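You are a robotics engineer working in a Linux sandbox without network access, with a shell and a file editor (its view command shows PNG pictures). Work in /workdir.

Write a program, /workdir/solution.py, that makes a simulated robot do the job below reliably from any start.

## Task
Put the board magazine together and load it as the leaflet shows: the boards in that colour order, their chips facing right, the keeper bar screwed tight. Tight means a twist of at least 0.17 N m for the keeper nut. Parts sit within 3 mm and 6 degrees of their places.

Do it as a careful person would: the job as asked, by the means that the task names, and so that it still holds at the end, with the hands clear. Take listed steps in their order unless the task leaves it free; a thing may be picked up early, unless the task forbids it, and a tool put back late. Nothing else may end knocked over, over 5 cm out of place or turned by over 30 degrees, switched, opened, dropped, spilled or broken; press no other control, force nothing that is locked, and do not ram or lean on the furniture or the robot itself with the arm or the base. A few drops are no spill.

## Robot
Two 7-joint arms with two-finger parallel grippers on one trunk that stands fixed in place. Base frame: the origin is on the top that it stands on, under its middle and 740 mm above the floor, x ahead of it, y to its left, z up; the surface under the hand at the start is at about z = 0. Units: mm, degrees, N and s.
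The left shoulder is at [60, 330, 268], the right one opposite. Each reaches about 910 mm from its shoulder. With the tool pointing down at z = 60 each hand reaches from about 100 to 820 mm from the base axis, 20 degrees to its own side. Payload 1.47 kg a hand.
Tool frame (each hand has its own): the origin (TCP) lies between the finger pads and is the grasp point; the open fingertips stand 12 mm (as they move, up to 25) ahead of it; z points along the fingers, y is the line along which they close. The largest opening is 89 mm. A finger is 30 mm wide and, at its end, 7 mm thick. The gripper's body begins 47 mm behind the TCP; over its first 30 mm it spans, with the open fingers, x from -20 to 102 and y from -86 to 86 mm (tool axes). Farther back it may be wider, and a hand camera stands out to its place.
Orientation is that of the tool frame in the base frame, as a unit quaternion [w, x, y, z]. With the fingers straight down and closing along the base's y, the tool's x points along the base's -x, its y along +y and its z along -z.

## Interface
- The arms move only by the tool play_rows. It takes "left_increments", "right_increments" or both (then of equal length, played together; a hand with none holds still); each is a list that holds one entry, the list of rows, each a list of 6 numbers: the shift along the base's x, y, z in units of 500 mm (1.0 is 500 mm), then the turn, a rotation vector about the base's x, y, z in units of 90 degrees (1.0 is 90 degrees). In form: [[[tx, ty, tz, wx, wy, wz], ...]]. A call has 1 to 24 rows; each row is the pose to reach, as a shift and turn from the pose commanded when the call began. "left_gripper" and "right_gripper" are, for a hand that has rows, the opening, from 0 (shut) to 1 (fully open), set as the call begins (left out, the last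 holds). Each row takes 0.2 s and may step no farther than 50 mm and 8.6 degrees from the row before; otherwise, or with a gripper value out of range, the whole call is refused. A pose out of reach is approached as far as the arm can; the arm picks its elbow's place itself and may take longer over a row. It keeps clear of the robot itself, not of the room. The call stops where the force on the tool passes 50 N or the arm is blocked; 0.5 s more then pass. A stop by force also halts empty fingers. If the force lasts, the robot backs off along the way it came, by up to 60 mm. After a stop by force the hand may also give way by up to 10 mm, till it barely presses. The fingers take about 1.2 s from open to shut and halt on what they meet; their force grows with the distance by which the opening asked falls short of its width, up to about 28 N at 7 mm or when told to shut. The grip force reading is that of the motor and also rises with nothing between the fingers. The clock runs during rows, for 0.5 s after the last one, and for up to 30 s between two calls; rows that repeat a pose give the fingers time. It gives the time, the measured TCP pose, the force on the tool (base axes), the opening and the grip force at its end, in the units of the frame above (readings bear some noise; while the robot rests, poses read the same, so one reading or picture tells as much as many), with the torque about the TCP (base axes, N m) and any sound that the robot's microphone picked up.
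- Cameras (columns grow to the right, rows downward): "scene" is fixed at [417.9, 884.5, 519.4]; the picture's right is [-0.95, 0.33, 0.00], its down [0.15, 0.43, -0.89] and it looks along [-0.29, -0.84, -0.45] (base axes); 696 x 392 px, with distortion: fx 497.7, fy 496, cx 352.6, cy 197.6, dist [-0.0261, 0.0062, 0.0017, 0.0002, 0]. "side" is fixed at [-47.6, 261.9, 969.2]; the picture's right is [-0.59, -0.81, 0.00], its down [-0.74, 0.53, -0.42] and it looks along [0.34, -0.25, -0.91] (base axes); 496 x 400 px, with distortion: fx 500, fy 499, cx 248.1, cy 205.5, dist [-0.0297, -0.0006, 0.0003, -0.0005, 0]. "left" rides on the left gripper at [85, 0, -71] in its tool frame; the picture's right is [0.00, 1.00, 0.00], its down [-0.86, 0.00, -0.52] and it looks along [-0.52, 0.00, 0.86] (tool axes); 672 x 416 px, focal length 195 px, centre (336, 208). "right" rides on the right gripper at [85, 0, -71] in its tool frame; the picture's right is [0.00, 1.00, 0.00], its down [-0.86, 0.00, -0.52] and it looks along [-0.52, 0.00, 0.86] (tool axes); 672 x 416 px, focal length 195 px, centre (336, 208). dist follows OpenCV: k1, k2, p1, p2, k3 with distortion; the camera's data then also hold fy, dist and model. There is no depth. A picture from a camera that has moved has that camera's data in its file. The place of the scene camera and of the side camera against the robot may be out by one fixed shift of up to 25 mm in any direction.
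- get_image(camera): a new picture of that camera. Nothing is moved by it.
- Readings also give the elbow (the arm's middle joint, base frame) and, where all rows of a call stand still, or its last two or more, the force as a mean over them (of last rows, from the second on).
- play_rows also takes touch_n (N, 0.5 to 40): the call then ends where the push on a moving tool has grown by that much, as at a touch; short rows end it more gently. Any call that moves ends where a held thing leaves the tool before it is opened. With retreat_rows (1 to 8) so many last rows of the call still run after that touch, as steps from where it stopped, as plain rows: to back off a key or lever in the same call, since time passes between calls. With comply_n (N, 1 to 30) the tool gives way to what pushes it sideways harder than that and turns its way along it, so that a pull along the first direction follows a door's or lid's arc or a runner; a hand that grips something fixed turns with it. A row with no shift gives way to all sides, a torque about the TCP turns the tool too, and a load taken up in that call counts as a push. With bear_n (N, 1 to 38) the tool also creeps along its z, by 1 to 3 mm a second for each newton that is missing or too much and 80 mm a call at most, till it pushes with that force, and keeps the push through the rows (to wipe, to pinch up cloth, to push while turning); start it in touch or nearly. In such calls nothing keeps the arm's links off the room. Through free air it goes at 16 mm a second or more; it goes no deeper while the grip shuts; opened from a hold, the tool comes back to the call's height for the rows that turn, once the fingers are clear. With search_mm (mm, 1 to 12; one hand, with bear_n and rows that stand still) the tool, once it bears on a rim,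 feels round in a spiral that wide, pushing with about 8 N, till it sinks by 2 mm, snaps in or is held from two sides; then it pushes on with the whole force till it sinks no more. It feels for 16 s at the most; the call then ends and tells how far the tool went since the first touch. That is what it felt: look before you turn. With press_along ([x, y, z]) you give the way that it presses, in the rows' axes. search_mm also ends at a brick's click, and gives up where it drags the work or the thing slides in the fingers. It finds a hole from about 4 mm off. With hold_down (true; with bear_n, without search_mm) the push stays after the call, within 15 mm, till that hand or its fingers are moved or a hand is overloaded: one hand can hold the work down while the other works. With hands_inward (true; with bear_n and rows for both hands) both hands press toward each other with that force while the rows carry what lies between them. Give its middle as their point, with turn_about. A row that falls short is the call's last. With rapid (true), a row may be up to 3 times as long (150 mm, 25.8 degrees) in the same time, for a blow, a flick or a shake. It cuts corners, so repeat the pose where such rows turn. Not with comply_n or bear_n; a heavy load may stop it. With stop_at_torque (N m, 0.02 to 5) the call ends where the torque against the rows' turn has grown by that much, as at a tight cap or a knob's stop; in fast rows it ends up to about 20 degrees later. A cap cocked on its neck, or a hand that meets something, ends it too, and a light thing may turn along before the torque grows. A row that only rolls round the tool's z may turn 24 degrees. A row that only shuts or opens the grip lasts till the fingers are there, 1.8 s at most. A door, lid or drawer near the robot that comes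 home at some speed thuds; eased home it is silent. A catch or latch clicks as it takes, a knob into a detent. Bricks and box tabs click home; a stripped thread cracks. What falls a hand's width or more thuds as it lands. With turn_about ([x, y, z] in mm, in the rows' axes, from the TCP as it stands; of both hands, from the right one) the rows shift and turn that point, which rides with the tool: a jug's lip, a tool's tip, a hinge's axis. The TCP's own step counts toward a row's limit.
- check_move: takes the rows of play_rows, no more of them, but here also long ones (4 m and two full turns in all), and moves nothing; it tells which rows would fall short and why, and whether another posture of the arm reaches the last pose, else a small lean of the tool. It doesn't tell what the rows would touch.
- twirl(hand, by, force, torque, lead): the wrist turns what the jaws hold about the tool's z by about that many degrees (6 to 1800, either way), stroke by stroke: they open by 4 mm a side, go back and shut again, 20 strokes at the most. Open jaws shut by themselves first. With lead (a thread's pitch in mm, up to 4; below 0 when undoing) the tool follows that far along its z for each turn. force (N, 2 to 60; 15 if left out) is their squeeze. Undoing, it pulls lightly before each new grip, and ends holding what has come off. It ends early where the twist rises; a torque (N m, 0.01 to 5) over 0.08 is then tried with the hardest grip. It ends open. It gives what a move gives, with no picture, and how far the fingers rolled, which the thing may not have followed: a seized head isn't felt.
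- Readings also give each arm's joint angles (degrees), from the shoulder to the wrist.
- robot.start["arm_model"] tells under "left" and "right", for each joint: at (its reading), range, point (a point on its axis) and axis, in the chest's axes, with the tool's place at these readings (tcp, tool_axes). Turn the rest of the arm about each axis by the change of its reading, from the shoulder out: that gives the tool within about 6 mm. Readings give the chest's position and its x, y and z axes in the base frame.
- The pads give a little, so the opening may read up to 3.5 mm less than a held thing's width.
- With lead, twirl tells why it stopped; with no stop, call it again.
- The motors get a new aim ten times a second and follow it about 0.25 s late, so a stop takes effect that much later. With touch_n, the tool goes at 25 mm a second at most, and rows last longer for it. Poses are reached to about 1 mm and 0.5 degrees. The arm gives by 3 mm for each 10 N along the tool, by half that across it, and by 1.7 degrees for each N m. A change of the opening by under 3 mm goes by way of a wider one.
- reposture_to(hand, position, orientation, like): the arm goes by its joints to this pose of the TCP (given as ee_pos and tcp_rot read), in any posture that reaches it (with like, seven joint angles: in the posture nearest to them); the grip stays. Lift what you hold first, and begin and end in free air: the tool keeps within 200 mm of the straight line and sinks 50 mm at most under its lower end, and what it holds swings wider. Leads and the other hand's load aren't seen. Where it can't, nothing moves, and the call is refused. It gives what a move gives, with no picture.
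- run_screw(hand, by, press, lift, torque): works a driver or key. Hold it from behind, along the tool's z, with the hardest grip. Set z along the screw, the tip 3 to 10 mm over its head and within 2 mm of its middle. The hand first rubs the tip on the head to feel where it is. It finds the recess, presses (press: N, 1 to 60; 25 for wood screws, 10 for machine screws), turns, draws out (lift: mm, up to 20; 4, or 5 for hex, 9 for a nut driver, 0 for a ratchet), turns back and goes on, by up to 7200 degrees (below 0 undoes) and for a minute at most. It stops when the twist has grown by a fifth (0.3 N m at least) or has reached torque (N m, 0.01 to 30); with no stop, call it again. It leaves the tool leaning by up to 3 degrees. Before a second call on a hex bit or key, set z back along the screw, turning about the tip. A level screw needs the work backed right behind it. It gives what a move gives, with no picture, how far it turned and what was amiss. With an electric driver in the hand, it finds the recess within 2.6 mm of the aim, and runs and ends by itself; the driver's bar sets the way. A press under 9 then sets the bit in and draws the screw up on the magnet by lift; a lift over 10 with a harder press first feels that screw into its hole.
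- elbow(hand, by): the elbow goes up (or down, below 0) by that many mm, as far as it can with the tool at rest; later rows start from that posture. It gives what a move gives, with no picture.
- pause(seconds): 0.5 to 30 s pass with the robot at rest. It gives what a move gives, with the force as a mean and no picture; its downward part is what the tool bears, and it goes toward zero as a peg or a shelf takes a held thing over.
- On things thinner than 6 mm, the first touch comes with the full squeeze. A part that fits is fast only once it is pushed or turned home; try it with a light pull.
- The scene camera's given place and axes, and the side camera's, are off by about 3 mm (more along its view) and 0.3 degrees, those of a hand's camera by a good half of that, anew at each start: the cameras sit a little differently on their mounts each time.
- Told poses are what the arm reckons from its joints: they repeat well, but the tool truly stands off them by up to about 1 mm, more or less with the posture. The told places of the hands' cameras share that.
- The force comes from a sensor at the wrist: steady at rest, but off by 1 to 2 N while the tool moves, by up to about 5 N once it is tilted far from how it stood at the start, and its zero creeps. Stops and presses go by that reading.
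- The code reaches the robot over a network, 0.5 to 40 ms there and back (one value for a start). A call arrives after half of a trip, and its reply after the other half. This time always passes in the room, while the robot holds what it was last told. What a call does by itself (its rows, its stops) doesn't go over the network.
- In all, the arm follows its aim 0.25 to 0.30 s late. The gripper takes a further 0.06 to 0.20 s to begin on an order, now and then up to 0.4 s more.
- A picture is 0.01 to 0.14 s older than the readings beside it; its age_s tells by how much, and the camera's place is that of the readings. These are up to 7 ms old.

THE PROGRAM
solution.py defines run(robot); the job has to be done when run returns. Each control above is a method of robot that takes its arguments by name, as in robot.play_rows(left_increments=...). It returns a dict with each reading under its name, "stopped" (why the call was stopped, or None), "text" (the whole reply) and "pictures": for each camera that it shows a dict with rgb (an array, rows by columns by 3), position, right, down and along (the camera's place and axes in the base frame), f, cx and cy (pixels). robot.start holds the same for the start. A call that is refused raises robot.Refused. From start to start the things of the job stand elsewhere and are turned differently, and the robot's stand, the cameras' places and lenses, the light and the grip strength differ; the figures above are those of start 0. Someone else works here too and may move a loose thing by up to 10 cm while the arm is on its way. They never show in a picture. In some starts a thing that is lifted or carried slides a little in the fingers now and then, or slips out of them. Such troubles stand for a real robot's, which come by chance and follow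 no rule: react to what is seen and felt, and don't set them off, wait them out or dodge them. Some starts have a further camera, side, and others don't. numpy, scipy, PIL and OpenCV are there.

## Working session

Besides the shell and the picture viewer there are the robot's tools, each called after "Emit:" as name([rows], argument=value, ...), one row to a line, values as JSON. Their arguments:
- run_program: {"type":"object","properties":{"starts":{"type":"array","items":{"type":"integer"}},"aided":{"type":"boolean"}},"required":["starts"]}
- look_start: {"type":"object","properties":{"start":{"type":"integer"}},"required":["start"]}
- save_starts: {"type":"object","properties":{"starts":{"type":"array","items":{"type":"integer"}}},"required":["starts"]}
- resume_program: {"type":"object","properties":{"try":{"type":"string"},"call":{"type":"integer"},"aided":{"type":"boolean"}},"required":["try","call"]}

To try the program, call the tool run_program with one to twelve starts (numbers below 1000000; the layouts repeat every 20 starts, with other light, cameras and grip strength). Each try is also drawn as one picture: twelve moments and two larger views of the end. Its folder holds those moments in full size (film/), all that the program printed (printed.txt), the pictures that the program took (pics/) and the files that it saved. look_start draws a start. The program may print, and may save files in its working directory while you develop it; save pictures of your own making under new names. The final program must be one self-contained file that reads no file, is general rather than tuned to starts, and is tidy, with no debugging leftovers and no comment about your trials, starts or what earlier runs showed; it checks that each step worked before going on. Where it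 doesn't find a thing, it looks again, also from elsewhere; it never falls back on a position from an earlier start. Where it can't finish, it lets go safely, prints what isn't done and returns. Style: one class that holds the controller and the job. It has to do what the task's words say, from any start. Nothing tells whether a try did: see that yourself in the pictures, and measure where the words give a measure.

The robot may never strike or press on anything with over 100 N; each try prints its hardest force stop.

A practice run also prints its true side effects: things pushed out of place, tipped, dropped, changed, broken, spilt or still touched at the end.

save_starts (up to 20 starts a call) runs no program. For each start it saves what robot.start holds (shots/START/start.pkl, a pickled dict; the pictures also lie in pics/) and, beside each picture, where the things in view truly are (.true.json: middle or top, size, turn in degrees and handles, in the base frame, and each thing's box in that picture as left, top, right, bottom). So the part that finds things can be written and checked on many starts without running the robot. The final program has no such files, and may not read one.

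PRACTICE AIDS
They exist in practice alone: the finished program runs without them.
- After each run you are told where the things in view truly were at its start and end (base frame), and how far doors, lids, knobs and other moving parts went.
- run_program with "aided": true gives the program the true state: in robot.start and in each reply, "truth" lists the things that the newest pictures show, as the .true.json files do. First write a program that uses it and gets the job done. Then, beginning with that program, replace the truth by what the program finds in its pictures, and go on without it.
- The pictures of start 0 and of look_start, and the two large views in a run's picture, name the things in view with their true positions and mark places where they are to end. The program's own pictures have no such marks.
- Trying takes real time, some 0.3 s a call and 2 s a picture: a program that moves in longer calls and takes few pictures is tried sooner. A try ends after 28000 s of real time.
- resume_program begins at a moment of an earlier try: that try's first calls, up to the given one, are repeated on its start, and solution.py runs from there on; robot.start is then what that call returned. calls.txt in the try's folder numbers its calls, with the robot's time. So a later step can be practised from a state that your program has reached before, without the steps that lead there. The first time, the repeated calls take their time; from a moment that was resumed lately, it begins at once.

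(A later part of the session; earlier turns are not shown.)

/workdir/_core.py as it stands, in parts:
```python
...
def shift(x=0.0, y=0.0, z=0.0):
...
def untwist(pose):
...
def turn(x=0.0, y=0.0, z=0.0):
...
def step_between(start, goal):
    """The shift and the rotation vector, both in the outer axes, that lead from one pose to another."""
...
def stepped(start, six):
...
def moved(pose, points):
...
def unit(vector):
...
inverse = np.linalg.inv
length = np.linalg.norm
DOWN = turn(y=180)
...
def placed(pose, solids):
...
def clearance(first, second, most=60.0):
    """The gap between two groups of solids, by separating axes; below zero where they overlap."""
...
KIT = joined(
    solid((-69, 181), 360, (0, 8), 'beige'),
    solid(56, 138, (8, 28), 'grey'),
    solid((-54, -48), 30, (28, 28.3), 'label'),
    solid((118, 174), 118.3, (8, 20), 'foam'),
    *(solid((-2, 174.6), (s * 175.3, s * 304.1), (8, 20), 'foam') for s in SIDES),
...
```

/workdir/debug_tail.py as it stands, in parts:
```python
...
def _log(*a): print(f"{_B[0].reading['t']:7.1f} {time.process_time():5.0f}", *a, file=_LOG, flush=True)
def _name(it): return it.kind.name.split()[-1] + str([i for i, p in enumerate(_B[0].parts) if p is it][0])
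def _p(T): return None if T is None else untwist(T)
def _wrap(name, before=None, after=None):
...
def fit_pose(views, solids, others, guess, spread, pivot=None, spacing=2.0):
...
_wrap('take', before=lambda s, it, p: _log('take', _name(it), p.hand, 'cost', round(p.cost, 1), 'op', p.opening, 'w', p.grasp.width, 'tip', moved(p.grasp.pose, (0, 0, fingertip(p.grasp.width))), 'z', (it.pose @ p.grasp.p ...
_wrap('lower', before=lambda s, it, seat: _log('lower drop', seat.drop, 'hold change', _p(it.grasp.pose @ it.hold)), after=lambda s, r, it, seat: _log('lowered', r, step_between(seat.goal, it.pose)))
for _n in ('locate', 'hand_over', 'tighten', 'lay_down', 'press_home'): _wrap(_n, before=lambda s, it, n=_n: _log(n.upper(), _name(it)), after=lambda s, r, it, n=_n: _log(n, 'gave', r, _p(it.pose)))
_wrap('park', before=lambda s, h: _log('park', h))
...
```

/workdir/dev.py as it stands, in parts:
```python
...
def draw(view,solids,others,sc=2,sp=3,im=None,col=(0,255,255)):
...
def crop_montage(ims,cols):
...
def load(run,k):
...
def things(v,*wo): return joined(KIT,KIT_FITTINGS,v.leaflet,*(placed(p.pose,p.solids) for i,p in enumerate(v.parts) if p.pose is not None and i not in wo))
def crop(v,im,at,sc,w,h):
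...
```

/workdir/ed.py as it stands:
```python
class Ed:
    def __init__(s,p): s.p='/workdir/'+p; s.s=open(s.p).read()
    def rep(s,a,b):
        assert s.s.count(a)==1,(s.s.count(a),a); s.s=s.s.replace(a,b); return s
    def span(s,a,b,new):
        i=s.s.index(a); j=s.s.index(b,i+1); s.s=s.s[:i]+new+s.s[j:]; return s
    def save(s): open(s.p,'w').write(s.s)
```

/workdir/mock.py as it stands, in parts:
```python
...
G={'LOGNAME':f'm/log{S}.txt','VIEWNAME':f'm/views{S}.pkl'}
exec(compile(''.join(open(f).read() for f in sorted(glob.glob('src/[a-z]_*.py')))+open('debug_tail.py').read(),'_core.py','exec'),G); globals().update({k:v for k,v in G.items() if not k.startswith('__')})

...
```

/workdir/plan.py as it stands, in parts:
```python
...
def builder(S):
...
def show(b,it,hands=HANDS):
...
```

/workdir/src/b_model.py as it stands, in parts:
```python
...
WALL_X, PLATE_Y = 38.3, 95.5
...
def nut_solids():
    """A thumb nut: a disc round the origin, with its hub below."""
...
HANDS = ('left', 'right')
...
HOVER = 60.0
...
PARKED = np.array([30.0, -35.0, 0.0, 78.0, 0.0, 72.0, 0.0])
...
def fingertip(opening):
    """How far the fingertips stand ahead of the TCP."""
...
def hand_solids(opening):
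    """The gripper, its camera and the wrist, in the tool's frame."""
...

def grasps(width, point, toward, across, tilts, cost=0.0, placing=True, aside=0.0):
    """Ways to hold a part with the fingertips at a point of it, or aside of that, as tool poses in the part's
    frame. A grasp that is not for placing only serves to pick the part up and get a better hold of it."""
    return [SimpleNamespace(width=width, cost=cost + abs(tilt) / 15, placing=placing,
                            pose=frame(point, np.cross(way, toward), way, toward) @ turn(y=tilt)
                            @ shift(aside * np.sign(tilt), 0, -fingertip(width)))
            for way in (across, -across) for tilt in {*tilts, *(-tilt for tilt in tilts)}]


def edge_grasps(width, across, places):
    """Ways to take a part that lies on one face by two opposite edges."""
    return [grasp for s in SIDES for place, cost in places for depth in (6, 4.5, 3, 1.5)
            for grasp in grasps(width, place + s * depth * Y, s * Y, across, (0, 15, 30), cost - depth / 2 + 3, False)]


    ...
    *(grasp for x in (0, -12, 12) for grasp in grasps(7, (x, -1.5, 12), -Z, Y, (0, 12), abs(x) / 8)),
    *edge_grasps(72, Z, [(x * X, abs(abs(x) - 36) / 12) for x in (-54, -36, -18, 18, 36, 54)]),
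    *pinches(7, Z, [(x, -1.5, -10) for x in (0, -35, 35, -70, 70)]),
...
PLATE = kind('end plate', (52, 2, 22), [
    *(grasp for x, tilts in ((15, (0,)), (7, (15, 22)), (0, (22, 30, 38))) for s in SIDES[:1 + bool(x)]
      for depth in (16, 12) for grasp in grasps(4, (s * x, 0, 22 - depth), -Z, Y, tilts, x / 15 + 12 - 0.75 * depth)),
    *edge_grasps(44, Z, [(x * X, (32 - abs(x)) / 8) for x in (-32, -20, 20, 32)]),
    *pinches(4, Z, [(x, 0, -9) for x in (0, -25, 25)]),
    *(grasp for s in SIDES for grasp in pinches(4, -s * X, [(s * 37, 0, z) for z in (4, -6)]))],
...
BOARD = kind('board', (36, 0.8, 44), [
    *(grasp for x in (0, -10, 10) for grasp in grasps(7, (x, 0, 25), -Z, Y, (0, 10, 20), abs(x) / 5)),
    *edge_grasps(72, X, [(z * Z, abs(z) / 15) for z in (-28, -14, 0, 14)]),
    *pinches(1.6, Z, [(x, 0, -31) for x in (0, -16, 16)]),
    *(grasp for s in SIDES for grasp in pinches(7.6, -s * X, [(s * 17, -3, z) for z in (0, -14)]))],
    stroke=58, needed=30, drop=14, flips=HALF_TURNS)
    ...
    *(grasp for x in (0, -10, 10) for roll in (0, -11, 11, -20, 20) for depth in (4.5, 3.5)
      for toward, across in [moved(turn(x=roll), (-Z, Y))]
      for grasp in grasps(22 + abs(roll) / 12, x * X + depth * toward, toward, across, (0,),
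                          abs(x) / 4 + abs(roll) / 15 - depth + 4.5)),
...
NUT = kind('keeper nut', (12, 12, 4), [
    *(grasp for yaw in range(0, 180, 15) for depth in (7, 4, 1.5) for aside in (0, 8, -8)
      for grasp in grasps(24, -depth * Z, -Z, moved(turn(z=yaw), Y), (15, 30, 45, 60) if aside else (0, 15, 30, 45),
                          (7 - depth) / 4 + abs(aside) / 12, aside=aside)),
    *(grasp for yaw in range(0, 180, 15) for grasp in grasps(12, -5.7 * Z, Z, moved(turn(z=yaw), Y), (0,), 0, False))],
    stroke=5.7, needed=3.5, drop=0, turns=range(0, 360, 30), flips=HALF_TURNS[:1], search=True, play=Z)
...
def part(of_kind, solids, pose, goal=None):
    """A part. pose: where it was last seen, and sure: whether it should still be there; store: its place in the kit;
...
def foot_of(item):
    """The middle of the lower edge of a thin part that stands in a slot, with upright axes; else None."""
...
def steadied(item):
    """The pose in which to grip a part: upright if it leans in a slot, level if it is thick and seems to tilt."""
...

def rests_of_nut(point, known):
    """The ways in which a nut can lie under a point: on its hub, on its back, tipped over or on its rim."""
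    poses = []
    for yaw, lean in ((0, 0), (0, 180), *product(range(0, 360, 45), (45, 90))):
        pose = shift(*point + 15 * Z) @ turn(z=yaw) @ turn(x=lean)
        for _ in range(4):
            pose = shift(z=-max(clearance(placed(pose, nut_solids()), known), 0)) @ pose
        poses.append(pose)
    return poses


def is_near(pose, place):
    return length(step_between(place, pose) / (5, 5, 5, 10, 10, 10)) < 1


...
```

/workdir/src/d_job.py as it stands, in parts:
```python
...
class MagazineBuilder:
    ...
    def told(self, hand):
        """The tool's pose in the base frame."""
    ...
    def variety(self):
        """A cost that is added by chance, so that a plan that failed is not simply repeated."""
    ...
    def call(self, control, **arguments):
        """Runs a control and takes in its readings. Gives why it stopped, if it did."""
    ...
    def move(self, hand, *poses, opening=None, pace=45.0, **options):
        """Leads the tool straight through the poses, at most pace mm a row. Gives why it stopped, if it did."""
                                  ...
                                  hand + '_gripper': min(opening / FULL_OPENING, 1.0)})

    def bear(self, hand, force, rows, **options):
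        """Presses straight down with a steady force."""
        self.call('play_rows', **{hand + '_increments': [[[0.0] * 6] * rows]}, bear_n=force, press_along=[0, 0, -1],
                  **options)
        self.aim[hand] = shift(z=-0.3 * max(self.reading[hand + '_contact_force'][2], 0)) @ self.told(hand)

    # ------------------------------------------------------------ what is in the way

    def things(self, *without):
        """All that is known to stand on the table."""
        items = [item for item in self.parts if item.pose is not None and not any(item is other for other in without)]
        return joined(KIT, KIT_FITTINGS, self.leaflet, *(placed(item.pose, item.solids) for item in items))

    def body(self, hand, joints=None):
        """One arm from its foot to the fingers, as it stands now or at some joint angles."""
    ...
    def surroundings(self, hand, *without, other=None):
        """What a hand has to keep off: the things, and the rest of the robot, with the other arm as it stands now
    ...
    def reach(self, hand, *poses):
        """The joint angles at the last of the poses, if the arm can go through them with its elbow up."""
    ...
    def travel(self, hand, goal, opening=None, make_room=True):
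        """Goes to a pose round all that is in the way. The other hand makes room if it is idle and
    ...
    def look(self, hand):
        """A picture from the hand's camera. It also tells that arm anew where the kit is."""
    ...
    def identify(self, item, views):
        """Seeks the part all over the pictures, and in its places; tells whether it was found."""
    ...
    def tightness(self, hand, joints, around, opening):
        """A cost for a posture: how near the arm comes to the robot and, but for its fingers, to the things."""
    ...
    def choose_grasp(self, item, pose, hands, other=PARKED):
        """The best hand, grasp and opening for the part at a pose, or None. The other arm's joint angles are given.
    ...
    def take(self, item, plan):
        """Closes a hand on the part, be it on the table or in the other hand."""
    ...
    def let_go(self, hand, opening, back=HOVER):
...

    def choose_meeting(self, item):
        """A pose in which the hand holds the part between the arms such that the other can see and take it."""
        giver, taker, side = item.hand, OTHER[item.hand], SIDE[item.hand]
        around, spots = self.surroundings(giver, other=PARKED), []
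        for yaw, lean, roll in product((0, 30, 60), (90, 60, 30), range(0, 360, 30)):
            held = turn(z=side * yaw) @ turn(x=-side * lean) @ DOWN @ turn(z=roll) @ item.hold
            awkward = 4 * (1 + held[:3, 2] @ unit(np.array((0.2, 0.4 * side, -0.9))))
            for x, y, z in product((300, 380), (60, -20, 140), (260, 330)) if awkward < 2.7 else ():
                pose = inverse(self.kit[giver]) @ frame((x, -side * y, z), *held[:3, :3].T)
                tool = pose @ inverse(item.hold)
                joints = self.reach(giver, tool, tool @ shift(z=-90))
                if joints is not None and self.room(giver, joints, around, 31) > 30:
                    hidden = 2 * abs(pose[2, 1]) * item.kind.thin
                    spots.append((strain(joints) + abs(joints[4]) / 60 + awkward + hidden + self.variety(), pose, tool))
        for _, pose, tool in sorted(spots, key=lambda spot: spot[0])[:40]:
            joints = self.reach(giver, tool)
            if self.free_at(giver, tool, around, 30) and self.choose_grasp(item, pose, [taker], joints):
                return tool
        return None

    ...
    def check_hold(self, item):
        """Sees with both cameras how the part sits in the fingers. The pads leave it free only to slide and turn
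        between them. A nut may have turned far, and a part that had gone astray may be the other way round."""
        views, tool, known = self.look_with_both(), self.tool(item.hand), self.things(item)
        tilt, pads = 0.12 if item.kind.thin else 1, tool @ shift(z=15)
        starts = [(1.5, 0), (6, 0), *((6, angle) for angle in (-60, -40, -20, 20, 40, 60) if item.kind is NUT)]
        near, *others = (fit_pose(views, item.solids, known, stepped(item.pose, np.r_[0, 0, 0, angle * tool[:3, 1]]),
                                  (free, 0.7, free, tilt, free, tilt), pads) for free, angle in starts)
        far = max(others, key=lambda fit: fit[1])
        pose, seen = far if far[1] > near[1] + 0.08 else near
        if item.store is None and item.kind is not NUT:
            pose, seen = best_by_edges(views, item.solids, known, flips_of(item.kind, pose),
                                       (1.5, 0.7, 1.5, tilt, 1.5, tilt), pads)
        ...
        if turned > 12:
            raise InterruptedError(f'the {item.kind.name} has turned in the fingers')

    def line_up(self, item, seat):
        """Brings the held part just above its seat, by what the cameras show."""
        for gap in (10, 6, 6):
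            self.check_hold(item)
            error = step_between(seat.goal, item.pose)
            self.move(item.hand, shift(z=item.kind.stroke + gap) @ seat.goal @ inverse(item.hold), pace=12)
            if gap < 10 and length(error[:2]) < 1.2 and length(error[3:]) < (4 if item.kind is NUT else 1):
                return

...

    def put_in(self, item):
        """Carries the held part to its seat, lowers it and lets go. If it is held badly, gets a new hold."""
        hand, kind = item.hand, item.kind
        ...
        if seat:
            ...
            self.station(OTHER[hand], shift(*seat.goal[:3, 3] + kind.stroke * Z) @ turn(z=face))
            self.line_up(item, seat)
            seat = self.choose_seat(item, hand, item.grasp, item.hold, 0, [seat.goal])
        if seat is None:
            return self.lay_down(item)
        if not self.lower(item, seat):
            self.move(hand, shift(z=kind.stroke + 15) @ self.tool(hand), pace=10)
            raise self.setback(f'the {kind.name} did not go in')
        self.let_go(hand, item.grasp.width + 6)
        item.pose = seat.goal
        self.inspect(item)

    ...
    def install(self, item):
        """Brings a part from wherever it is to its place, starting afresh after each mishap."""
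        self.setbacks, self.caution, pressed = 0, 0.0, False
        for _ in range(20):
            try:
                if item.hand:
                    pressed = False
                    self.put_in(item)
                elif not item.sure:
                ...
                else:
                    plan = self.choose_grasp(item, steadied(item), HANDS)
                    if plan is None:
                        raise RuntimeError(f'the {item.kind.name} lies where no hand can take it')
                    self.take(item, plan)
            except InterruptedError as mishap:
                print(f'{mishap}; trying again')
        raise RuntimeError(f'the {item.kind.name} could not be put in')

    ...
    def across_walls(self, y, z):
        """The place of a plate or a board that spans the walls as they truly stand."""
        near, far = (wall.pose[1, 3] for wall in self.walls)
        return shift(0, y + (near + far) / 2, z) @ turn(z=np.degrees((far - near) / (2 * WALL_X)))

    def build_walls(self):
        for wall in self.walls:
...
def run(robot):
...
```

```bash
cd /workdir && cat t_walls.py; grep -n " look " runs/017_start111/log.txt | awk '$1+0>=0' | sed -n 30,46p | cut -c1-110
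```

```text
from dev import *
from dev import _RUNS
for run in sys.argv[1:]:
    load(run,0); D=_RUNS[run]; out=[]
    for k in range(len(D)-1):
        a,b=D[k],D[k+1]
        if abs(a['t']-b['t'])>0.3 or a['hand']==b['hand']: continue
        held=[i for i,p in enumerate(a['parts']) if p[3] and 1<i<12 and p[2][2,3]<200]
        if not held: continue
        V=[load(run,k),load(run,k+1)]; r=[]
        for w in (0,1):
            it=V[0].parts[w]; pose,seen=fit_pose(V,it.solids,things(V[0],w),it.pose,(1.5,.3,.3,.3,.1,.1)); r.append(f'{pose[1,3]:+.1f}({seen:.1f})')
        out.append(f'{k}:{held[0]} '+' '.join(r))
    print(run,[round(p[2][1,3],1) for p in a['parts'][:2]],' | '.join(out[:22])); del _RUNS[run]
138:  281.3    64   look 29 r True [ 237.6 -141.8  174.1] kit [282.31 120.41   0.54  -0.05   0.1    0.5 ]
148:  298.8    66   look 30 r True [-38.6 297.4 193.1] kit [283.89 121.05   0.42  -0.13  -0.05   0.08]
159:  318.9    68   look 31 r True [ 88.3 -30.9 275.3] kit [284.05 120.49   0.11  -0.16   0.03   0.08]
163:  329.0    68   look 32 l True [-41.8 157.1 304.4] kit [284.44 120.29   0.32  -0.05   0.05   0.13]
169:  346.0    69   look 33 l True [-70.5   8.5 292.8] kit [284.6  120.74   0.17   0.02  -0.05   0.11]
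177:  371.1    73   look 34 r True [  1.4 139.3 246.5] kit [284.56 120.    -0.28  -0.17  -0.23   0.01]
180:  380.1    73   look 35 r True [-44.6 -43.1 180.9] kit [284.01 121.05  -0.27   0.1   -0.03   0.08]
184:  391.2    74   look 36 r True [-43.4  95.5 245.8] kit [283.86 120.99   0.21  -0.03  -0.02   0.01]
192:  399.7    79   look 37 r True [ -35.5 -148.9  194.1] kit [283.26 119.05  -0.49   0.1   -0.14   0.18]
200:  421.8    79   look 38 l True [ 42.8 141.1 175.5] kit [284.53 120.57   0.28   0.13  -0.01  -0.02]
201:  421.8    80   look 39 r True [-74.1 -96.6 235.7] kit [283.95 119.94  -0.46   0.21  -0.14   0.08]
204:  423.8    80   look 40 l True [ 42.7 141.2 175.6] kit [284.55 120.5    0.21   0.14  -0.02  -0.05]
205:  423.8    80   look 41 r True [-72.4 -96.2 220.5] kit [283.63 120.49  -0.54   0.14  -0.04   0.03]
222:  480.6    81   look 42 l True [ 42.3 141.4 175.9] kit [284.78 120.26  -0.01   0.1    0.03  -0.06]
226:  480.6    83   look 43 r False [-72.6 -95.7 235.7] kit [283.63 120.49  -0.54   0.14  -0.04   0.03]
229:  484.6    84   look 44 l True [ 43.  141.1 175.4] kit [284.44 120.71   0.34   0.16  -0.04  -0.  ]
231:  484.6    84   look 45 r True [-68.5 -94.8 221. ] kit [283.61 120.39   0.1    0.24  -0.09   0.06]
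```

```bash
cd /workdir && python3 t_walls.py 017_start111 | cut -c1-400; python3 - <<'EOF'
from dev import *
ims=[]
for k,at in ((36,(0,95,80)),(35,(0,95,80)),(41,(0,-95,86))):
    v=load('017_start111',k); P=load('017_start111',41).parts; im=None
    for w in (0,1,2): im=draw(v,placed(P[w].pose,P[w].solids),things(v,w),4,3,im,(0,255,255) if w<2 else (0,0,255))
    ims.append(crop(v,im,at,4,530,500))
cv2.imwrite('v/a.png',crop_montage(ims,3))
EOF
```

```text
017_start111 [np.float64(-0.0), np.float64(0.1)] 38:3 -3.0(0.5) -4.3(0.8) | 40:3 -3.5(0.6) -4.9(0.8) | 42:3 -2.3(0.0) +0.1(0.1) | 44:3 -2.2(0.1) -2.0(0.3) | 52:3 +0.9(0.4) +0.5(0.7) | 54:3 +0.8(0.4) +0.3(0.6) | 62:3 -1.1(0.4) -0.9(0.6) | 64:3 -1.2(0.4) -1.1(0.6) | 72:3 +2.7(0.6) +2.3(0.5) | 74:3 +3.2(0.6) +2.7(0.5) | 76:3 +3.4(0.5) +2.8(0.5) | 89:9 +1.7(0.6) -0.2(0.6) | 91:9 +1.4(0.5) +0.0(0.6) | 
```

View /workdir/v/a.png

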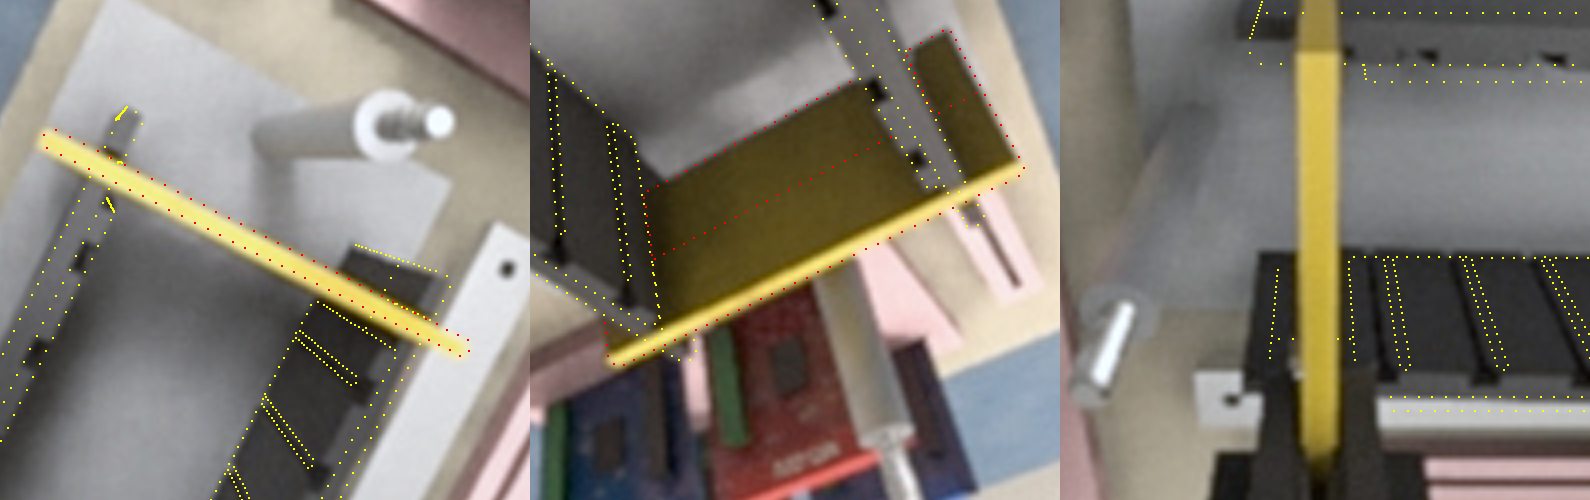

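```bash
cd /workdir && awk '$1>=346 && $1<=422' runs/017_start111/log.txt | grep -v "fit\|likeliest" | sed -E 's/ +/ /g' | cut -c1-130; python3 - <<'EOF'
from dev import *
ims=[]
for k,at in ((36,(0,-60,80)),(37,(0,-95,80)),(38,(0,60,86)),(39,(0,0,86))):
    v=load('017_start111',k); P=load('017_start111',41).parts; im=draw(v,KIT,things(v)[len(KIT):],3,3,None,(0,255,0))
    for w in (0,1,2): im=draw(v,placed(P[w].pose,P[w].solids),things(v,w),3,3,im,(0,255,255) if w<2 else (0,0,255))
    ims.append(crop(v,im,at,3,800,450))
cv2.imwrite('v/a.png',crop_montage(ims,2))
EOF
```

```text
 346.0 68 l repos [ 0.5 -0.9 209.2] F [0.0, 0.8, 0.7] op 88.8 [53, -14, 1, 134, -14, 81, -152] 
 346.0 69 look 33 l True [-70.5 8.5 292.8] kit [284.6 120.74 0.17 0.02 -0.05 0.11]
 346.0 72 park left
 363.1 72 l repos [ 42.9 55.4 805.7] F [-1.3, -1.2, -1.1] op 88.8 [29, -35, 0, 78, 0, 72, 0] 
 368.2 72 r play_ [ 4.1 92.9 212.9] F [-1.1, 0.0, 0.6] op 88.8 [46, 20, 33, 101, -40, 60, 69] 
 369.7 72 r play_ [-38.5 95. 148. ] F [-0.7, -0.1, 0.4] op 88.8 [52, 26, 32, 103, -45, 60, 76] 
 371.1 72 r repos [-38.1 94.7 148.1] F [-0.8, -0.5, 0.1] op 88.8 [81, 22, -2, 105, -31, 52, 68] 
 371.1 73 look 34 r True [ 1.4 139.3 246.5] kit [284.56 120. -0.28 -0.17 -0.23 0.01]
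 376.6 73 r play_ [-37.9 75.5 162.1] F [-0.5, -0.1, 0.0] op 88.8 [75, 12, -5, 117, 5, 37, 127] 
 380.1 73 r play_ [ -0.3 56.8 147.7] F [-0.3, 0.0, 0.5] op 88.8 [71, 10, -6, 126, 30, 23, 160] 
 380.1 73 look 35 r True [-44.6 -43.1 180.9] kit [284.01 121.05 -0.27 0.1 -0.03 0.08]
 385.5 73 r play_ [ -0.2 56.2 147.7] F [-0.8, 0.0, 0.4] op 88.8 [58, 10, 7, 127, 25, 22, 33] 
 390.1 73 r play_ [ -0.1 56.6 147.9] F [-0.5, 0.2, 0.3] op 88.8 [42, 11, 24, 127, 18, 21, -72] 
 391.2 73 r repos [ 0.4 56.5 148.1] F [-0.7, 0.1, 0.6] op 88.8 [61, 10, 4, 127, 26, 22, -78] 
 391.2 74 look 36 r True [-43.4 95.5 245.8] kit [283.86 120.99 0.21 -0.03 -0.02 0.01]
 391.2 77 locate gave None [ 0.2 94.9 64.9 1.2 -0.4 -0. ]
 391.2 77 HOME plate2 [0. 0. 0.] 0.0
 391.2 77 INSTALL plate3 goal [ 0. -95.4 64. 0. 0. 0.1]
 391.2 78 take plate3 right cost 7.9 op 22 w 4 tip [-15. 0. 6.] z [ 0. 0. -10.] x [ 0. 10. 0.]
 399.7 78 r play_ [ -36.6 -239.8 120.8] F [-0.2, 0.1, 0.5] op 22.0 [48, -28, 0, 162, 0, 46, -42] 
 399.7 79 look 37 r True [ -35.5 -148.9 194.1] kit [283.26 119.05 -0.49 0.1 -0.14 0.18]
 402.8 79 r play_ {'touch_n': 6} [ -35.7 -239.6 70.2] F [-0.4, -0.2, 0.2] op 22.0 [48, -19, 0, 166, 0, 33, -42] 
 404.2 79 r play_ [ -35.6 -239.5 70.3] F [-0.1, 0.0, 0.3] op 22.0 [48, -19, 0, 166, 0, 33, -42] 
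 405.7 79 r play_ {'touch_n': 6} [ -36.7 -239.1 60.3] F [-0.5, -0.1, 0.7] op 22.0 [48, -17, 1, 167, 0, 30, -42] 
 407.1 79 r play_ [ -36.4 -239.1 60.3] F [-0.1, 0.1, 0.7] op 4.0 [48, -17, 1, 167, 0, 30, -42] 
 418.8 79 l play_ [ 93.5 14.5 312.9] F [-1.0, -1.2, -0.3] op 69.5 [21, -32, -6, 140, 34, 64, 47] 
 421.8 79 l play_ [ 22.6 32.1 182. ] F [-0.6, -1.5, -0.3] op 69.5 [17, -31, -9, 161, 46, 60, 62] 
 421.8 79 look 38 l True [ 42.8 141.1 175.5] kit [284.53 120.57 0.28 0.13 -0.01 -0.02]
 421.8 80 look 39 r True [-74.1 -96.6 235.7] kit [283.95 119.94 -0.46 0.21 -0.14 0.08]
```

View /workdir/v/a.png

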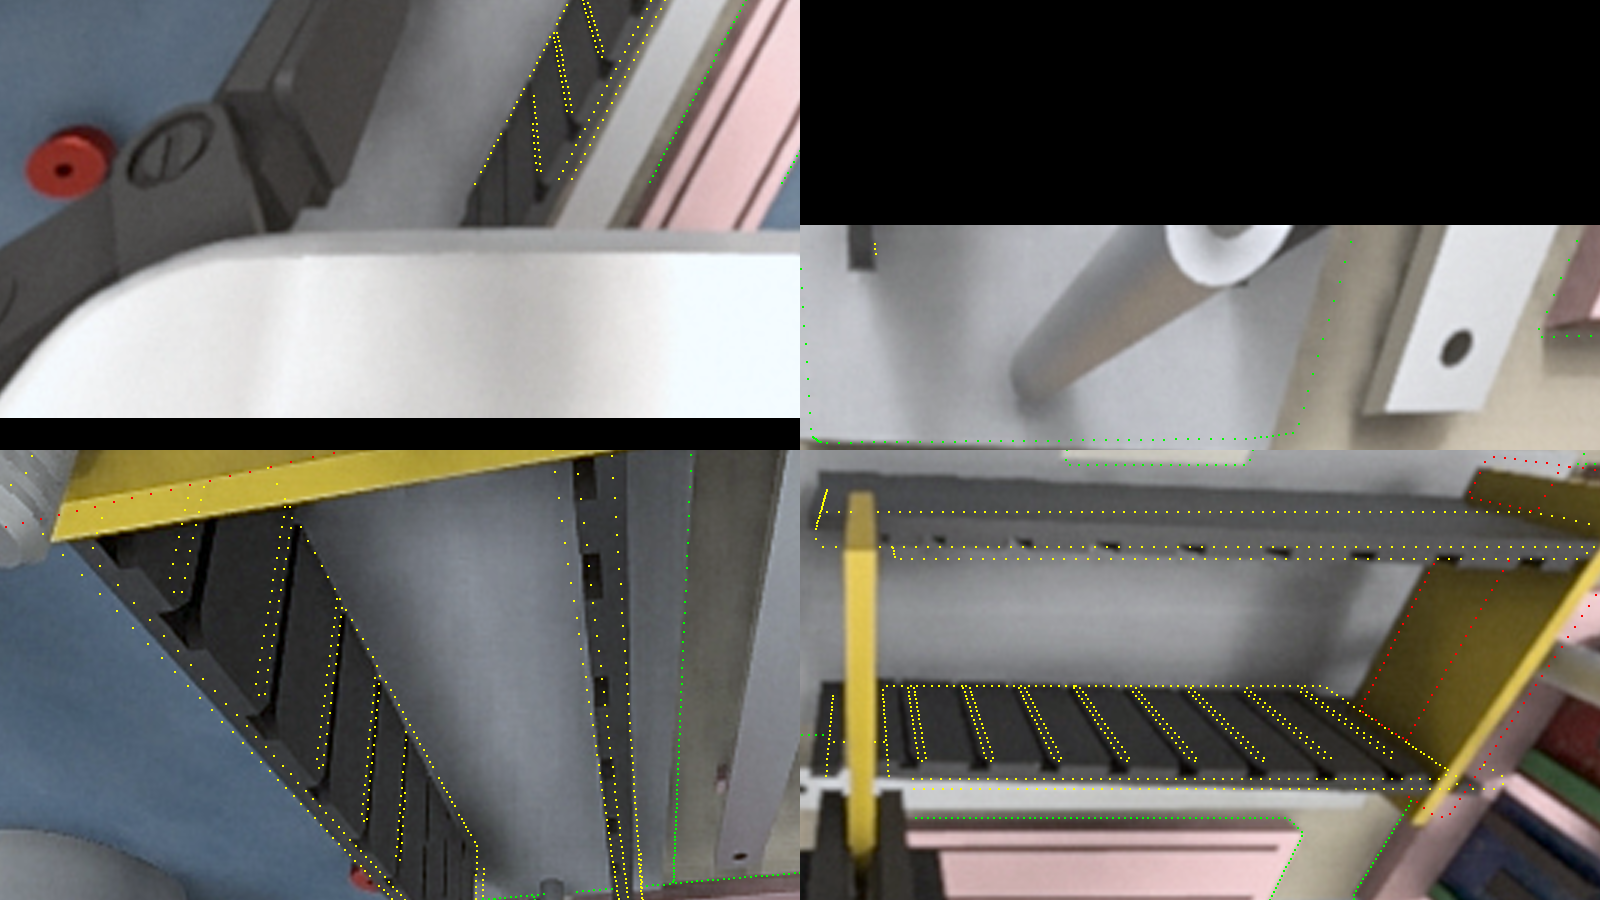

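```bash
cd /workdir && python3 - <<'EOF'
from ed import Ed
e=Ed('src/b_model.py')
e.span('def rests_of_nut(','def is_near(','''def lowered(pose, solids, onto):
    """The pose at which the solids, let down from above, meet the others."""
    for _ in range(5):
        pose = shift(z=-max(clearance(placed(pose, solids), onto), 0)) @ pose
    return pose


def rests_of_nut(point, known):
    """The ways in which a nut can lie under a point: on its hub, on its back, tipped over or on its rim."""
    return [lowered(shift(*point + 15 * Z) @ turn(z=yaw) @ turn(x=lean), nut_solids(), known)
            for yaw, lean in ((0, 0), (0, 180), *product(range(0, 360, 45), (45, 90)))]


def slides(item, known):
    """The level shifts that nothing keeps a lying part from, each with the pose in which the part would end.
    It may ride up on what it leans on."""
    face = item.pose[:3, np.abs(item.pose[2, :3]).argmax()]
    least = min(clearance(placed(shift(z=2.5) @ item.pose, item.solids), known), 0) - 1
    for angle in range(0, 360, 30):
        along = turn(z=angle)[:3, 0]
        for distance in range(10, 101, 10):
            pose = shift(*distance * along + (2.5 + np.clip(-distance * (face @ along) / face[2], 0, 14)) * Z) @ item.pose
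            if clearance(placed(pose, item.solids), known) < least:
                break
            if distance in (20, 40, 70, 100):
                yield distance * along, lowered(pose, item.solids, known)


''').save()
e=Ed('src/d_job.py')
e.span('    def bear(self','    # ------------------------------------------------------------ what is in','''    def bear(self, hand, force, rows, way=np.zeros(3), **options):
        """Presses straight down with a steady force for some rows, after going the given way in long ones."""
        count = int(length(way) / 42) + 1
        shifts = [self.kit[hand][:3, :3] @ way * min(k / count, 1) / 500 for k in range(1, count + rows)]
        self.call('play_rows', **{hand + '_increments': [[[*step, 0.0, 0.0, 0.0] for step in np.array(shifts).tolist()]]},
                  bear_n=force, press_along=[0, 0, -1], **options)
        self.aim[hand] = shift(z=-0.3 * max(self.reading[hand + '_contact_force'][2], 0)) @ self.told(hand)

''')
e.rep('''    def choose_meeting(self''','''    def choose_drag(self, item):
        """A hand, the pose of its shut fingers on a lying part, and a way to drag it to where it is easy to take."""
        known, shut, best = self.things(item), hand_solids(0), SimpleNamespace(cost=np.inf)
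        around = {hand: self.surroundings(hand, item, other=PARKED) for hand in HANDS}
        touches = []
        for spot, yaw, (x, y) in product((0, 0.4, -0.4), range(0, 360, 45), ((0, 0), (20, 0), (-20, 0), (0, 20), (0, -20))):
            above = moved(item.pose, spot * item.kind.half[0] * X) + 60 * Z
            tool = lowered(shift(*above) @ turn(x=x, y=y) @ turn(z=yaw) @ DOWN @ shift(z=-fingertip(0)),
                           shut, placed(item.pose, item.solids))
            gap = clearance(placed(tool, shut), known, 8)
            if gap > 1:
                touches.append((5 * abs(spot) + abs(x + y) / 10 + (8 - gap) / 2 + self.variety(), tool))
        touches.sort(key=lambda touch: touch[0])
        for way, pose in slides(item, known):
            plan = self.choose_grasp(item, pose, HANDS)
            cost = (plan.cost if plan else 200) + length(way) / 30 + 2 * self.variety()
            for (extra, tool), hand in product(touches, HANDS):
                stops = [shift(z=40) @ tool, *(shift(*share * way) @ tool for share in (0, 0.4, 0.8, 1.15))]
                if cost + extra < best.cost and all(clearance(placed(stop, shut), known, 2) > 1 for stop in stops) and all(
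                        self.tightness(hand, self.reach(hand, stops[0], stop), around[hand], 1) < 8 for stop in stops[1::3]):
                    best = SimpleNamespace(cost=cost + extra, hand=hand, tool=tool, way=way, pose=pose)
        return best if best.cost < np.inf else None

    def drag(self, item, plan):
        """Drags the part briskly, so that it rides over the slots, and a little farther than it is to go."""
        hand, self.setbacks = plan.hand, self.setbacks + 1
        self.travel(hand, shift(z=40) @ plan.tool, 0)
        self.look(hand)
        self.move(hand, shift(z=-6) @ plan.tool, pace=3, touch_n=5)
        item.pose, item.sure = plan.pose, False
        self.bear(hand, 5, 4)
        self.bear(hand, 5, 4, 1.15 * plan.way)
        self.move(hand, shift(z=HOVER) @ self.tool(hand), pace=15)

    def pick_up(self, item, misses):
        """Takes the part. One that has strayed to where that cannot be done, or keeps failing, is dragged away."""
        plan = self.choose_grasp(item, steadied(item), HANDS)
        stuck = plan is None or misses % 3 == 2 and item.store is None and foot_of(item) is None
        way_out = self.choose_drag(item) if stuck else None
        if way_out:
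            self.drag(item, way_out)
        elif plan:
            self.take(item, plan)
        else:
            raise RuntimeError(f'the {item.kind.name} lies where no hand can take it')

    def choose_meeting(self''')
e.rep('''            raise InterruptedError(f'the {item.kind.name} has turned in the fingers')
''','''            raise InterruptedError(f'the {item.kind.name} has turned in the fingers')
        return views

    def drift_of_walls(self, views):
        """How the places between the walls have moved, if these have slid along their slots by much."""
        fits = [(fit_pose(views, wall.solids, self.things(wall), wall.pose, (2, 0.3, 0.3, 0.3, 0.1, 0.1)), wall.pose)
                for wall in self.walls]
        slid = [(pose - before)[1, 3] for (pose, seen), before in fits if seen > 0.5] or [0]
        return across(slid[0], slid[-1]) if np.abs(slid).max() > 1.8 else shift()
''')
e.span('    def line_up(','    def put_in(','''    def line_up(self, item, goal):
        """Brings the held part just above its seat, by what the cameras show. Gives how the seat has drifted."""
        drift = shift()
        for gap in (10, 6, 6):
            views = self.check_hold(item)
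            if gap == 10 and item.kind in (PLATE, BOARD):
                drift = shift(*goal[:3, 3]) @ self.drift_of_walls(views) @ shift(*-goal[:3, 3])
            error = step_between(drift @ goal, item.pose)
            self.move(item.hand, shift(z=item.kind.stroke + gap) @ drift @ goal @ inverse(item.hold), pace=12)
            if gap < 10 and length(error[:2]) < 1.2 and length(error[3:]) < (4 if item.kind is NUT else 1):
                break
        return drift

    def lower(self, item, goal, drop):
        """Lets the part down into its seat, and tells whether it went in. A thin part that catches is first
        shifted the way the rim pushes it; after that the hand feels for the seat in a spiral."""
        hand, kind, over = item.hand, item.kind, goal @ inverse(item.hold)
        remedies = ['shift'] * 2 * kind.thin + ['feel'] * 2 * kind.search

        def height():
            return item.pose[2, 3] - goal[2, 3]

        for _ in range(8):
            if length((over @ item.hold - goal)[:2, 3]) > 4.5:
                return kind.thin and height() < drop + 1.5
            if not self.move(hand, shift(z=drop or -3) @ over, pace=2, touch_n=5):
                return True
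            caught = height()
            if caught > drop + 1.5:
                self.bear(hand, 8, 4)
            if height() < drop + 1.5:
                return True
            if caught - height() > 1.5:
                continue
            if height() < kind.stroke - kind.needed or not remedies:
                break
            push = (self.kit[hand] @ goal)[:3, 1] @ self.reading[hand + '_contact_force']
            if remedies.pop(0) == 'shift' and (abs(push) > 0.8 or not kind.search):
                over = shift(*np.sign(push) * 0.8 * goal[:3, 1]) @ over
            else:
                self.bear(hand, 10, 2, search_mm=3)
            if caught - height() > 2:
                over = shift(z=-height()) @ self.tool(hand)
            else:
                self.move(hand, shift(z=4) @ self.tool(hand), shift(z=height() + 4) @ over)
        return height() < kind.stroke - kind.needed

''')
e.rep("            self.line_up(item, seat)\n","            drift = self.line_up(item, seat.goal)\n")
e.rep("        if not self.lower(item, seat):","        if not self.lower(item, drift @ seat.goal, seat.drop):")
e.rep("""        self.let_go(hand, item.grasp.width + 6)
        item.pose = seat.goal""","""        if length(untwist(drift)) > 0.1:
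            self.move(hand, inverse(drift) @ self.tool(hand), pace=1, touch_n=8)
        self.let_go(hand, item.grasp.width + 6)
        item.pose = seat.goal""")
e.rep('''        """Carries the held part to its seat, lowers it and lets go. If it is held badly, gets a new hold."""''','''        """Carries the held part to its seat, lowers it, draws drifted walls back with it and lets go.
        If it is held badly, gets a new hold."""''')
e.rep("""self.setbacks, self.caution, pressed = 0, 0.0, False
        for _ in range(20):""","""self.setbacks, self.caution, pressed, misses = 0, 0.0, False, 0
        for _ in range(32):""")
e.rep("                    pressed = False\n","                    pressed, misses = False, 0\n")
e.span("                    plan = self.choose_grasp(item, steadied(item), HANDS)\n                    if plan is None","            except InterruptedError as mishap:\n                print(f'{mishap}; trying again')\n        raise","""                    misses += 1
                    self.pick_up(item, misses - 1)
""")
e.span("        near, far = (wall.pose[1, 3]","    def build_walls","""        return shift(0, y, z) @ across(*(wall.pose[1, 3] for wall in self.walls))

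""")
e.save()
e=Ed('src/b_model.py')
e.rep('def is_near(','''def across(near, far):
    """The pose of what spans the walls, where these stand so far along their slots."""
    return shift(y=(near + far) / 2) @ turn(z=np.degrees((far - near) / (2 * WALL_X)))


def is_near(''')
e.s=e.s.replace('across, tilts','closing, tilts').replace('(across, -across)','(closing, -closing)').replace('edge_grasps(width, across,','edge_grasps(width, closing,').replace('s * Y, across,','s * Y, closing,').replace('toward, across in','toward, closing in').replace('toward, across, (0,)','toward, closing, (0,)')
e.save()
e=Ed('debug_tail.py')
e.span("_wrap('lower'","for _n in ('locate'","""_wrap('lower', before=lambda s, it, goal, drop: _log('lower drop', drop, 'hold change', _p(it.grasp.pose @ it.hold)), after=lambda s, r, it, goal, drop: _log('lowered', r, step_between(goal, it.pose)))
_wrap('drag', before=lambda s, it, p: _log('DRAG', _name(it), p.hand, round(p.cost, 1), 'way', p.way, 'tool', p.tool[:3, 3], p.tool[:3, 2] * 10, p.tool[:3, 0] * 10))
_wrap('drift_of_walls', after=lambda s, r, v: _log('!! drift', _p(r)) if length(untwist(r)) > .1 else 0)
""").save()
EOF
grep -n "across" src/*.py | cut -c1-120
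```

```text
src/a_geom.py:126:    across = unit(np.cross(along, (1, 0, 0) if abs(along[0]) < 0.9 else (0, 1, 0)))
src/a_geom.py:128:    return placed(frame(start, np.cross(across, along), across, along), link)
src/b_model.py:313:def across(near, far):
src/c_vision.py:59:    there and the change of tint that is expected across it, which is zero where a paint meets its li
src/c_vision.py:84:    """The image along short lines across an outline: at the offsets, and at two more half pixels on 
src/c_vision.py:93:    sharply it changes there, and how far the point moves across for each part of a small twist of th
src/c_vision.py:102:    across = np.column_stack([normal * view.focal, -((pixels - view.centre) * normal).sum(1)]) / dep
src/c_vision.py:103:    across = across @ view.pose[:3, :3].T @ pose[:3, :3]
src/c_vision.py:104:    return match, sharpness, np.hstack([across, np.radians(np.cross(moved(inverse(pose), points), ac
src/c_vision.py:175:    across = np.mgrid[-reach:reach:cell, -reach:reach:cell]
src/c_vision.py:176:    rays = np.column_stack([*across.reshape(2, -1), np.full(across[0].size, -1e5)])
src/c_vision.py:179:        hit = cast((0, 0, 1e5), rays, placed(turn(z=yaw), KIT))[1].reshape(across[0].shape)
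src/d_job.py:148:        """The poses of a way to the goal: up, across with evenly turning joints, and down, as low as c
src/d_job.py:176:            across = [inverse(kit) @ forward(arm, begin + share * (end - begin) + np.sin(np.pi * share)
src/d_job.py:178:            if passes(path_through(down[::-1], 20), passes(across, begin, 12), 0) is not None:
src/d_job.py:179:                return [up[1], *across[::2], down[1]]
src/d_job.py:605:        return across(slid[0], slid[-1]) if np.abs(slid).max() > 1.8 else shift()
src/d_job.py:818:    def across_walls(self, y, z):
src/d_job.py:820:        return shift(0, y, z) @ across(*(wall.pose[1, 3] for wall in self.walls))
src/d_job.py:828:            plate.goal = self.across_walls(side * PLATE_Y, 64)
src/d_job.py:837:            board.goal = self.across_walls(GROOVES[groove], 72)
```

```bash
cd /workdir && sed -i 's/def across(near/def spanning(near/' src/b_model.py && sed -i 's/return across(slid/return spanning(slid/; s/@ across(\*(wall/@ spanning(*(wall/' src/d_job.py && cat > t_drag.py <<'EOF'
from dev import *
from plan import *
import multiprocessing as mp
C=[('102',1,(18,20)),('103',0,(12,14)),('105',0,(9,11)),('107',0,(12,14)),('108',0,(11,13)),('115',1,(18,20)),('100',2,(37,39)),('104',12,(119,121)),('104',12,(131,133)),('101',13,(173,175)),('101',12,(123,125)),('109',5,(88,90)),('111',5,(141,143)),('015_start51',1,(15,17))]
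def one(c):
    run,i,(a,z)=c; run=run if '_' in run else '017_start'+run
    V=[load(run,k) for k in range(a,z+1)]; b=builder(int(run.split('start')[1])%20)
    b.leaflet=V[-1].leaflet; b.parts=[part(p.kind,p.solids,p.pose) for p in V[-1].parts]; it=b.parts[i]; it.pose=None; it.store=None
    it.goal=[shift(-38.3,0,50)@turn(z=90),shift(38.3,0,50)@turn(z=-90),shift(0,95.5,64),shift(0,-95.5,64),*[shift(0,-57,72)]*8,shift(z=121)@turn(z=90),shift(0,123.5,141),shift(0,-123.5,141)][i]
    b.identify(it,V); t=time.time(); g=b.choose_grasp(it,steadied(it),HANDS); t1=time.time()-t; d=b.choose_drag(it)
    return f"{run[-3:]} {i} {it.pose[:3,3].round()} up{it.pose[2,:3].round(1)} grasp {g and round(g.cost,1)} {t1:.1f}s | drag "+(f"{d.cost:.1f} {d.hand} way {d.way.round()} tip {moved(d.tool,(0,0,24.5)).round()} z {d.tool[:3,2].round(1)}" if d else 'NONE')+f" {time.time()-t:.0f}s"
if __name__=='__main__':
    with mp.Pool(2) as p: print('\n'.join(p.map(one,[c for c in C if len(sys.argv)<2 or c[0][-3:] in sys.argv[1:]],1)))
EOF
export OMP_NUM_THREADS=1 OPENBLAS_NUM_THREADS=1; time python3 t_drag.py
```

```text
102 1 [ 5. -1. 33.] up[-0.  1. -0.] grasp None 0.1s | drag 44.4 left way [40.  0.  0.] tip [ 5. -1. 35.] z [ 0.  0. -1.] 3s
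103 0 [34.  7. 33.] up[0. 1. 0.] grasp 43.9 1.0s | drag 44.2 left way [ 17. -10.   0.] tip [34.  7. 35.] z [-0.  0. -1.] 14s
105 0 [ 7. -0. 31.] up[-0.  1.  0.] grasp 45.3 0.4s | drag 46.1 left way [40.  0.  0.] tip [ 7. -0. 33.] z [ 0.  0. -1.] 6s
107 0 [93. -0. 26.] up[-0. -1. -0.] grasp None 0.1s | drag 200.9 left way [20.  0.  0.] tip [93. -0. 31.] z [-0.  0. -1.] 2s
108 0 [150.  -6.  57.] up[0.  0.5 0.9] grasp None 0.1s | drag 5.5 left way [-40.   0.   0.] tip [150.  -6.  90.] z [ 0.  0. -1.] 8s
115 1 [81.  4. 31.] up[0.  1.  0.1] grasp 42.6 0.6s | drag 43.2 left way [ -0. -20.   0.] tip [81.  4. 34.] z [ 0.  0. -1.] 25s
100 2 [-69. 209.  11.] up[ 0.   1.  -0.2] grasp None 0.1s | drag 203.5 right way [ 0. 20.  0.] tip [-69. 209.  22.] z [-0.3 -0.  -0.9] 6s
104 12 [67. -0. 16.] up[0.  0.4 0.9] grasp None 0.0s | drag 204.4 left way [ 0. 20.  0.] tip [67. -0. 21.] z [-0.3  0.  -0.9] 0s
104 12 [67. -1. 18.] up[-0.  -0.7  0.7] grasp None 0.0s | drag 10.6 left way [ 10. -17.   0.] tip [67. -1. 27.] z [-0.3 -0.  -0.9] 12s
101 13 [ -10. -262.   21.] up[-0.4 -0.8 -0.4] grasp 15.4 0.2s | drag 12.2 left way [-17.  10.   0.] tip [ -10. -262.   33.] z [ 0.  0. -1.] 10s
101 12 [ 97. -19.  20.] up[-0. -0.  1.] grasp 16.6 0.5s | drag 10.7 left way [-10.  17.   0.] tip [ 97. -19.  24.] z [-0.  0. -1.] 6s
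109 5 [203.  13.  55.] up[ 0.4 -0.  -0.9] grasp 42.1 0.1s | drag 42.7 left way [-17. -10.   0.] tip [203.  13. 110.] z [ 0.  0. -1.] 3s
111 5 [-126.    4.    3.] up[-0.  -1.   0.1] grasp 44.5 0.2s | drag 44.4 right way [-20.   0.   0.] tip [-126.    4.    7.] z [-0. -0. -1.] 5s
t51 1 [84. -1. 33.] up[0.  0.8 0.6] grasp None 0.1s | drag 58.8 left way [ -0. -20.   0.] tip [84. -1. 47.] z [ 0.  0. -1.] 3s
real	2m23.127s
user	4m18.376s
sys	0m6.780s
```

```bash
cd /workdir && python3 - <<'EOF'
from ed import Ed
e=Ed('src/b_model.py')
e.span('def lowered(','def rests_of_nut(','''def lowered(pose, solids, onto):
    """The pose at which the solids, let down from above, meet the others."""
    for _ in range(80):
        gap = clearance(placed(pose, solids), onto)
        if gap < 0.2:
            break
        pose = shift(z=-max(gap, 0.5)) @ pose
    return pose


''')
e.span('def slides(','def spanning(','''def slides(item, known):
    """The level shifts that nothing keeps a strayed part from, each with the pose in which the part would end.
    It may ride up on what it leans on, and it lies down flat where it can."""
    face = item.pose[:3, item.kind.half.argmin()] * np.copysign(1, item.pose[2, item.kind.half.argmin()])
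    flat = stepped(item.pose, np.r_[0, 0, 12, unit(np.cross(face, Z)) * np.degrees(np.arccos(min(face[2], 1)))])
    least = min(clearance(placed(shift(z=2.5) @ item.pose, item.solids), known), 0) - 1
    for angle in range(0, 360, 30):
        along = turn(z=angle)[:3, 0]
        slope = max(-face @ along / face[2], 0) if face[2] > 0.7 else 0
        for distance in range(10, 101, 10):
            pose = shift(*distance * along + (2.5 + min(distance * slope, 14)) * Z) @ item.pose
            if clearance(placed(pose, item.solids), known) < least:
                break
            if distance in (20, 40, 70, 100):
                ends = [lowered(end, item.solids, known) for end in (pose, shift(*distance * along + 40 * Z) @ flat)]
                yield distance * along, min(ends, key=lambda end: end[2, 3])


''')
e.rep("np.r_[0, 0, 12, unit","np.r_[0, 0, 0, unit")
e.rep("for x in (-54, -36, -18, 18, 36, 54)]","for x in (-80, -54, -36, -18, 18, 36, 54, 80)]")
e.save()
EOF
export OMP_NUM_THREADS=1 OPENBLAS_NUM_THREADS=1; time python3 t_drag.py 107 108 100 104 t51
```

```text
107 0 [93. -0. 26.] up[-0. -1. -0.] grasp None 0.1s | drag 53.7 left way [ -0. -70.   0.] tip [93. -0. 31.] z [ 0.  0. -1.] 2s
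108 0 [150.  -6.  57.] up[0.  0.5 0.9] grasp None 0.2s | drag 7.4 left way [-50.  87.   0.] tip [150.  -6.  90.] z [ 0.  0. -1.] 9s
100 2 [-69. 209.  11.] up[ 0.   1.  -0.2] grasp None 0.1s | drag 203.5 right way [ 0. 20.  0.] tip [-69. 209.  22.] z [-0.3 -0.  -0.9] 7s
104 12 [67. -0. 16.] up[0.  0.4 0.9] grasp None 0.0s | drag 204.4 left way [ 0. 20.  0.] tip [67. -0. 21.] z [-0.3  0.  -0.9] 0s
104 12 [67. -1. 18.] up[-0.  -0.7  0.7] grasp None 0.0s | drag 204.4 left way [ 0. 20.  0.] tip [67. -1. 27.] z [-0.3  0.  -0.9] 1s
t51 1 [84. -1. 33.] up[0.  0.8 0.6] grasp None 0.1s | drag 43.1 left way [ 17. -10.   0.] tip [84. -1. 47.] z [ 0.  0. -1.] 14s
real	1m3.838s
user	1m34.724s
sys	0m2.769s
```

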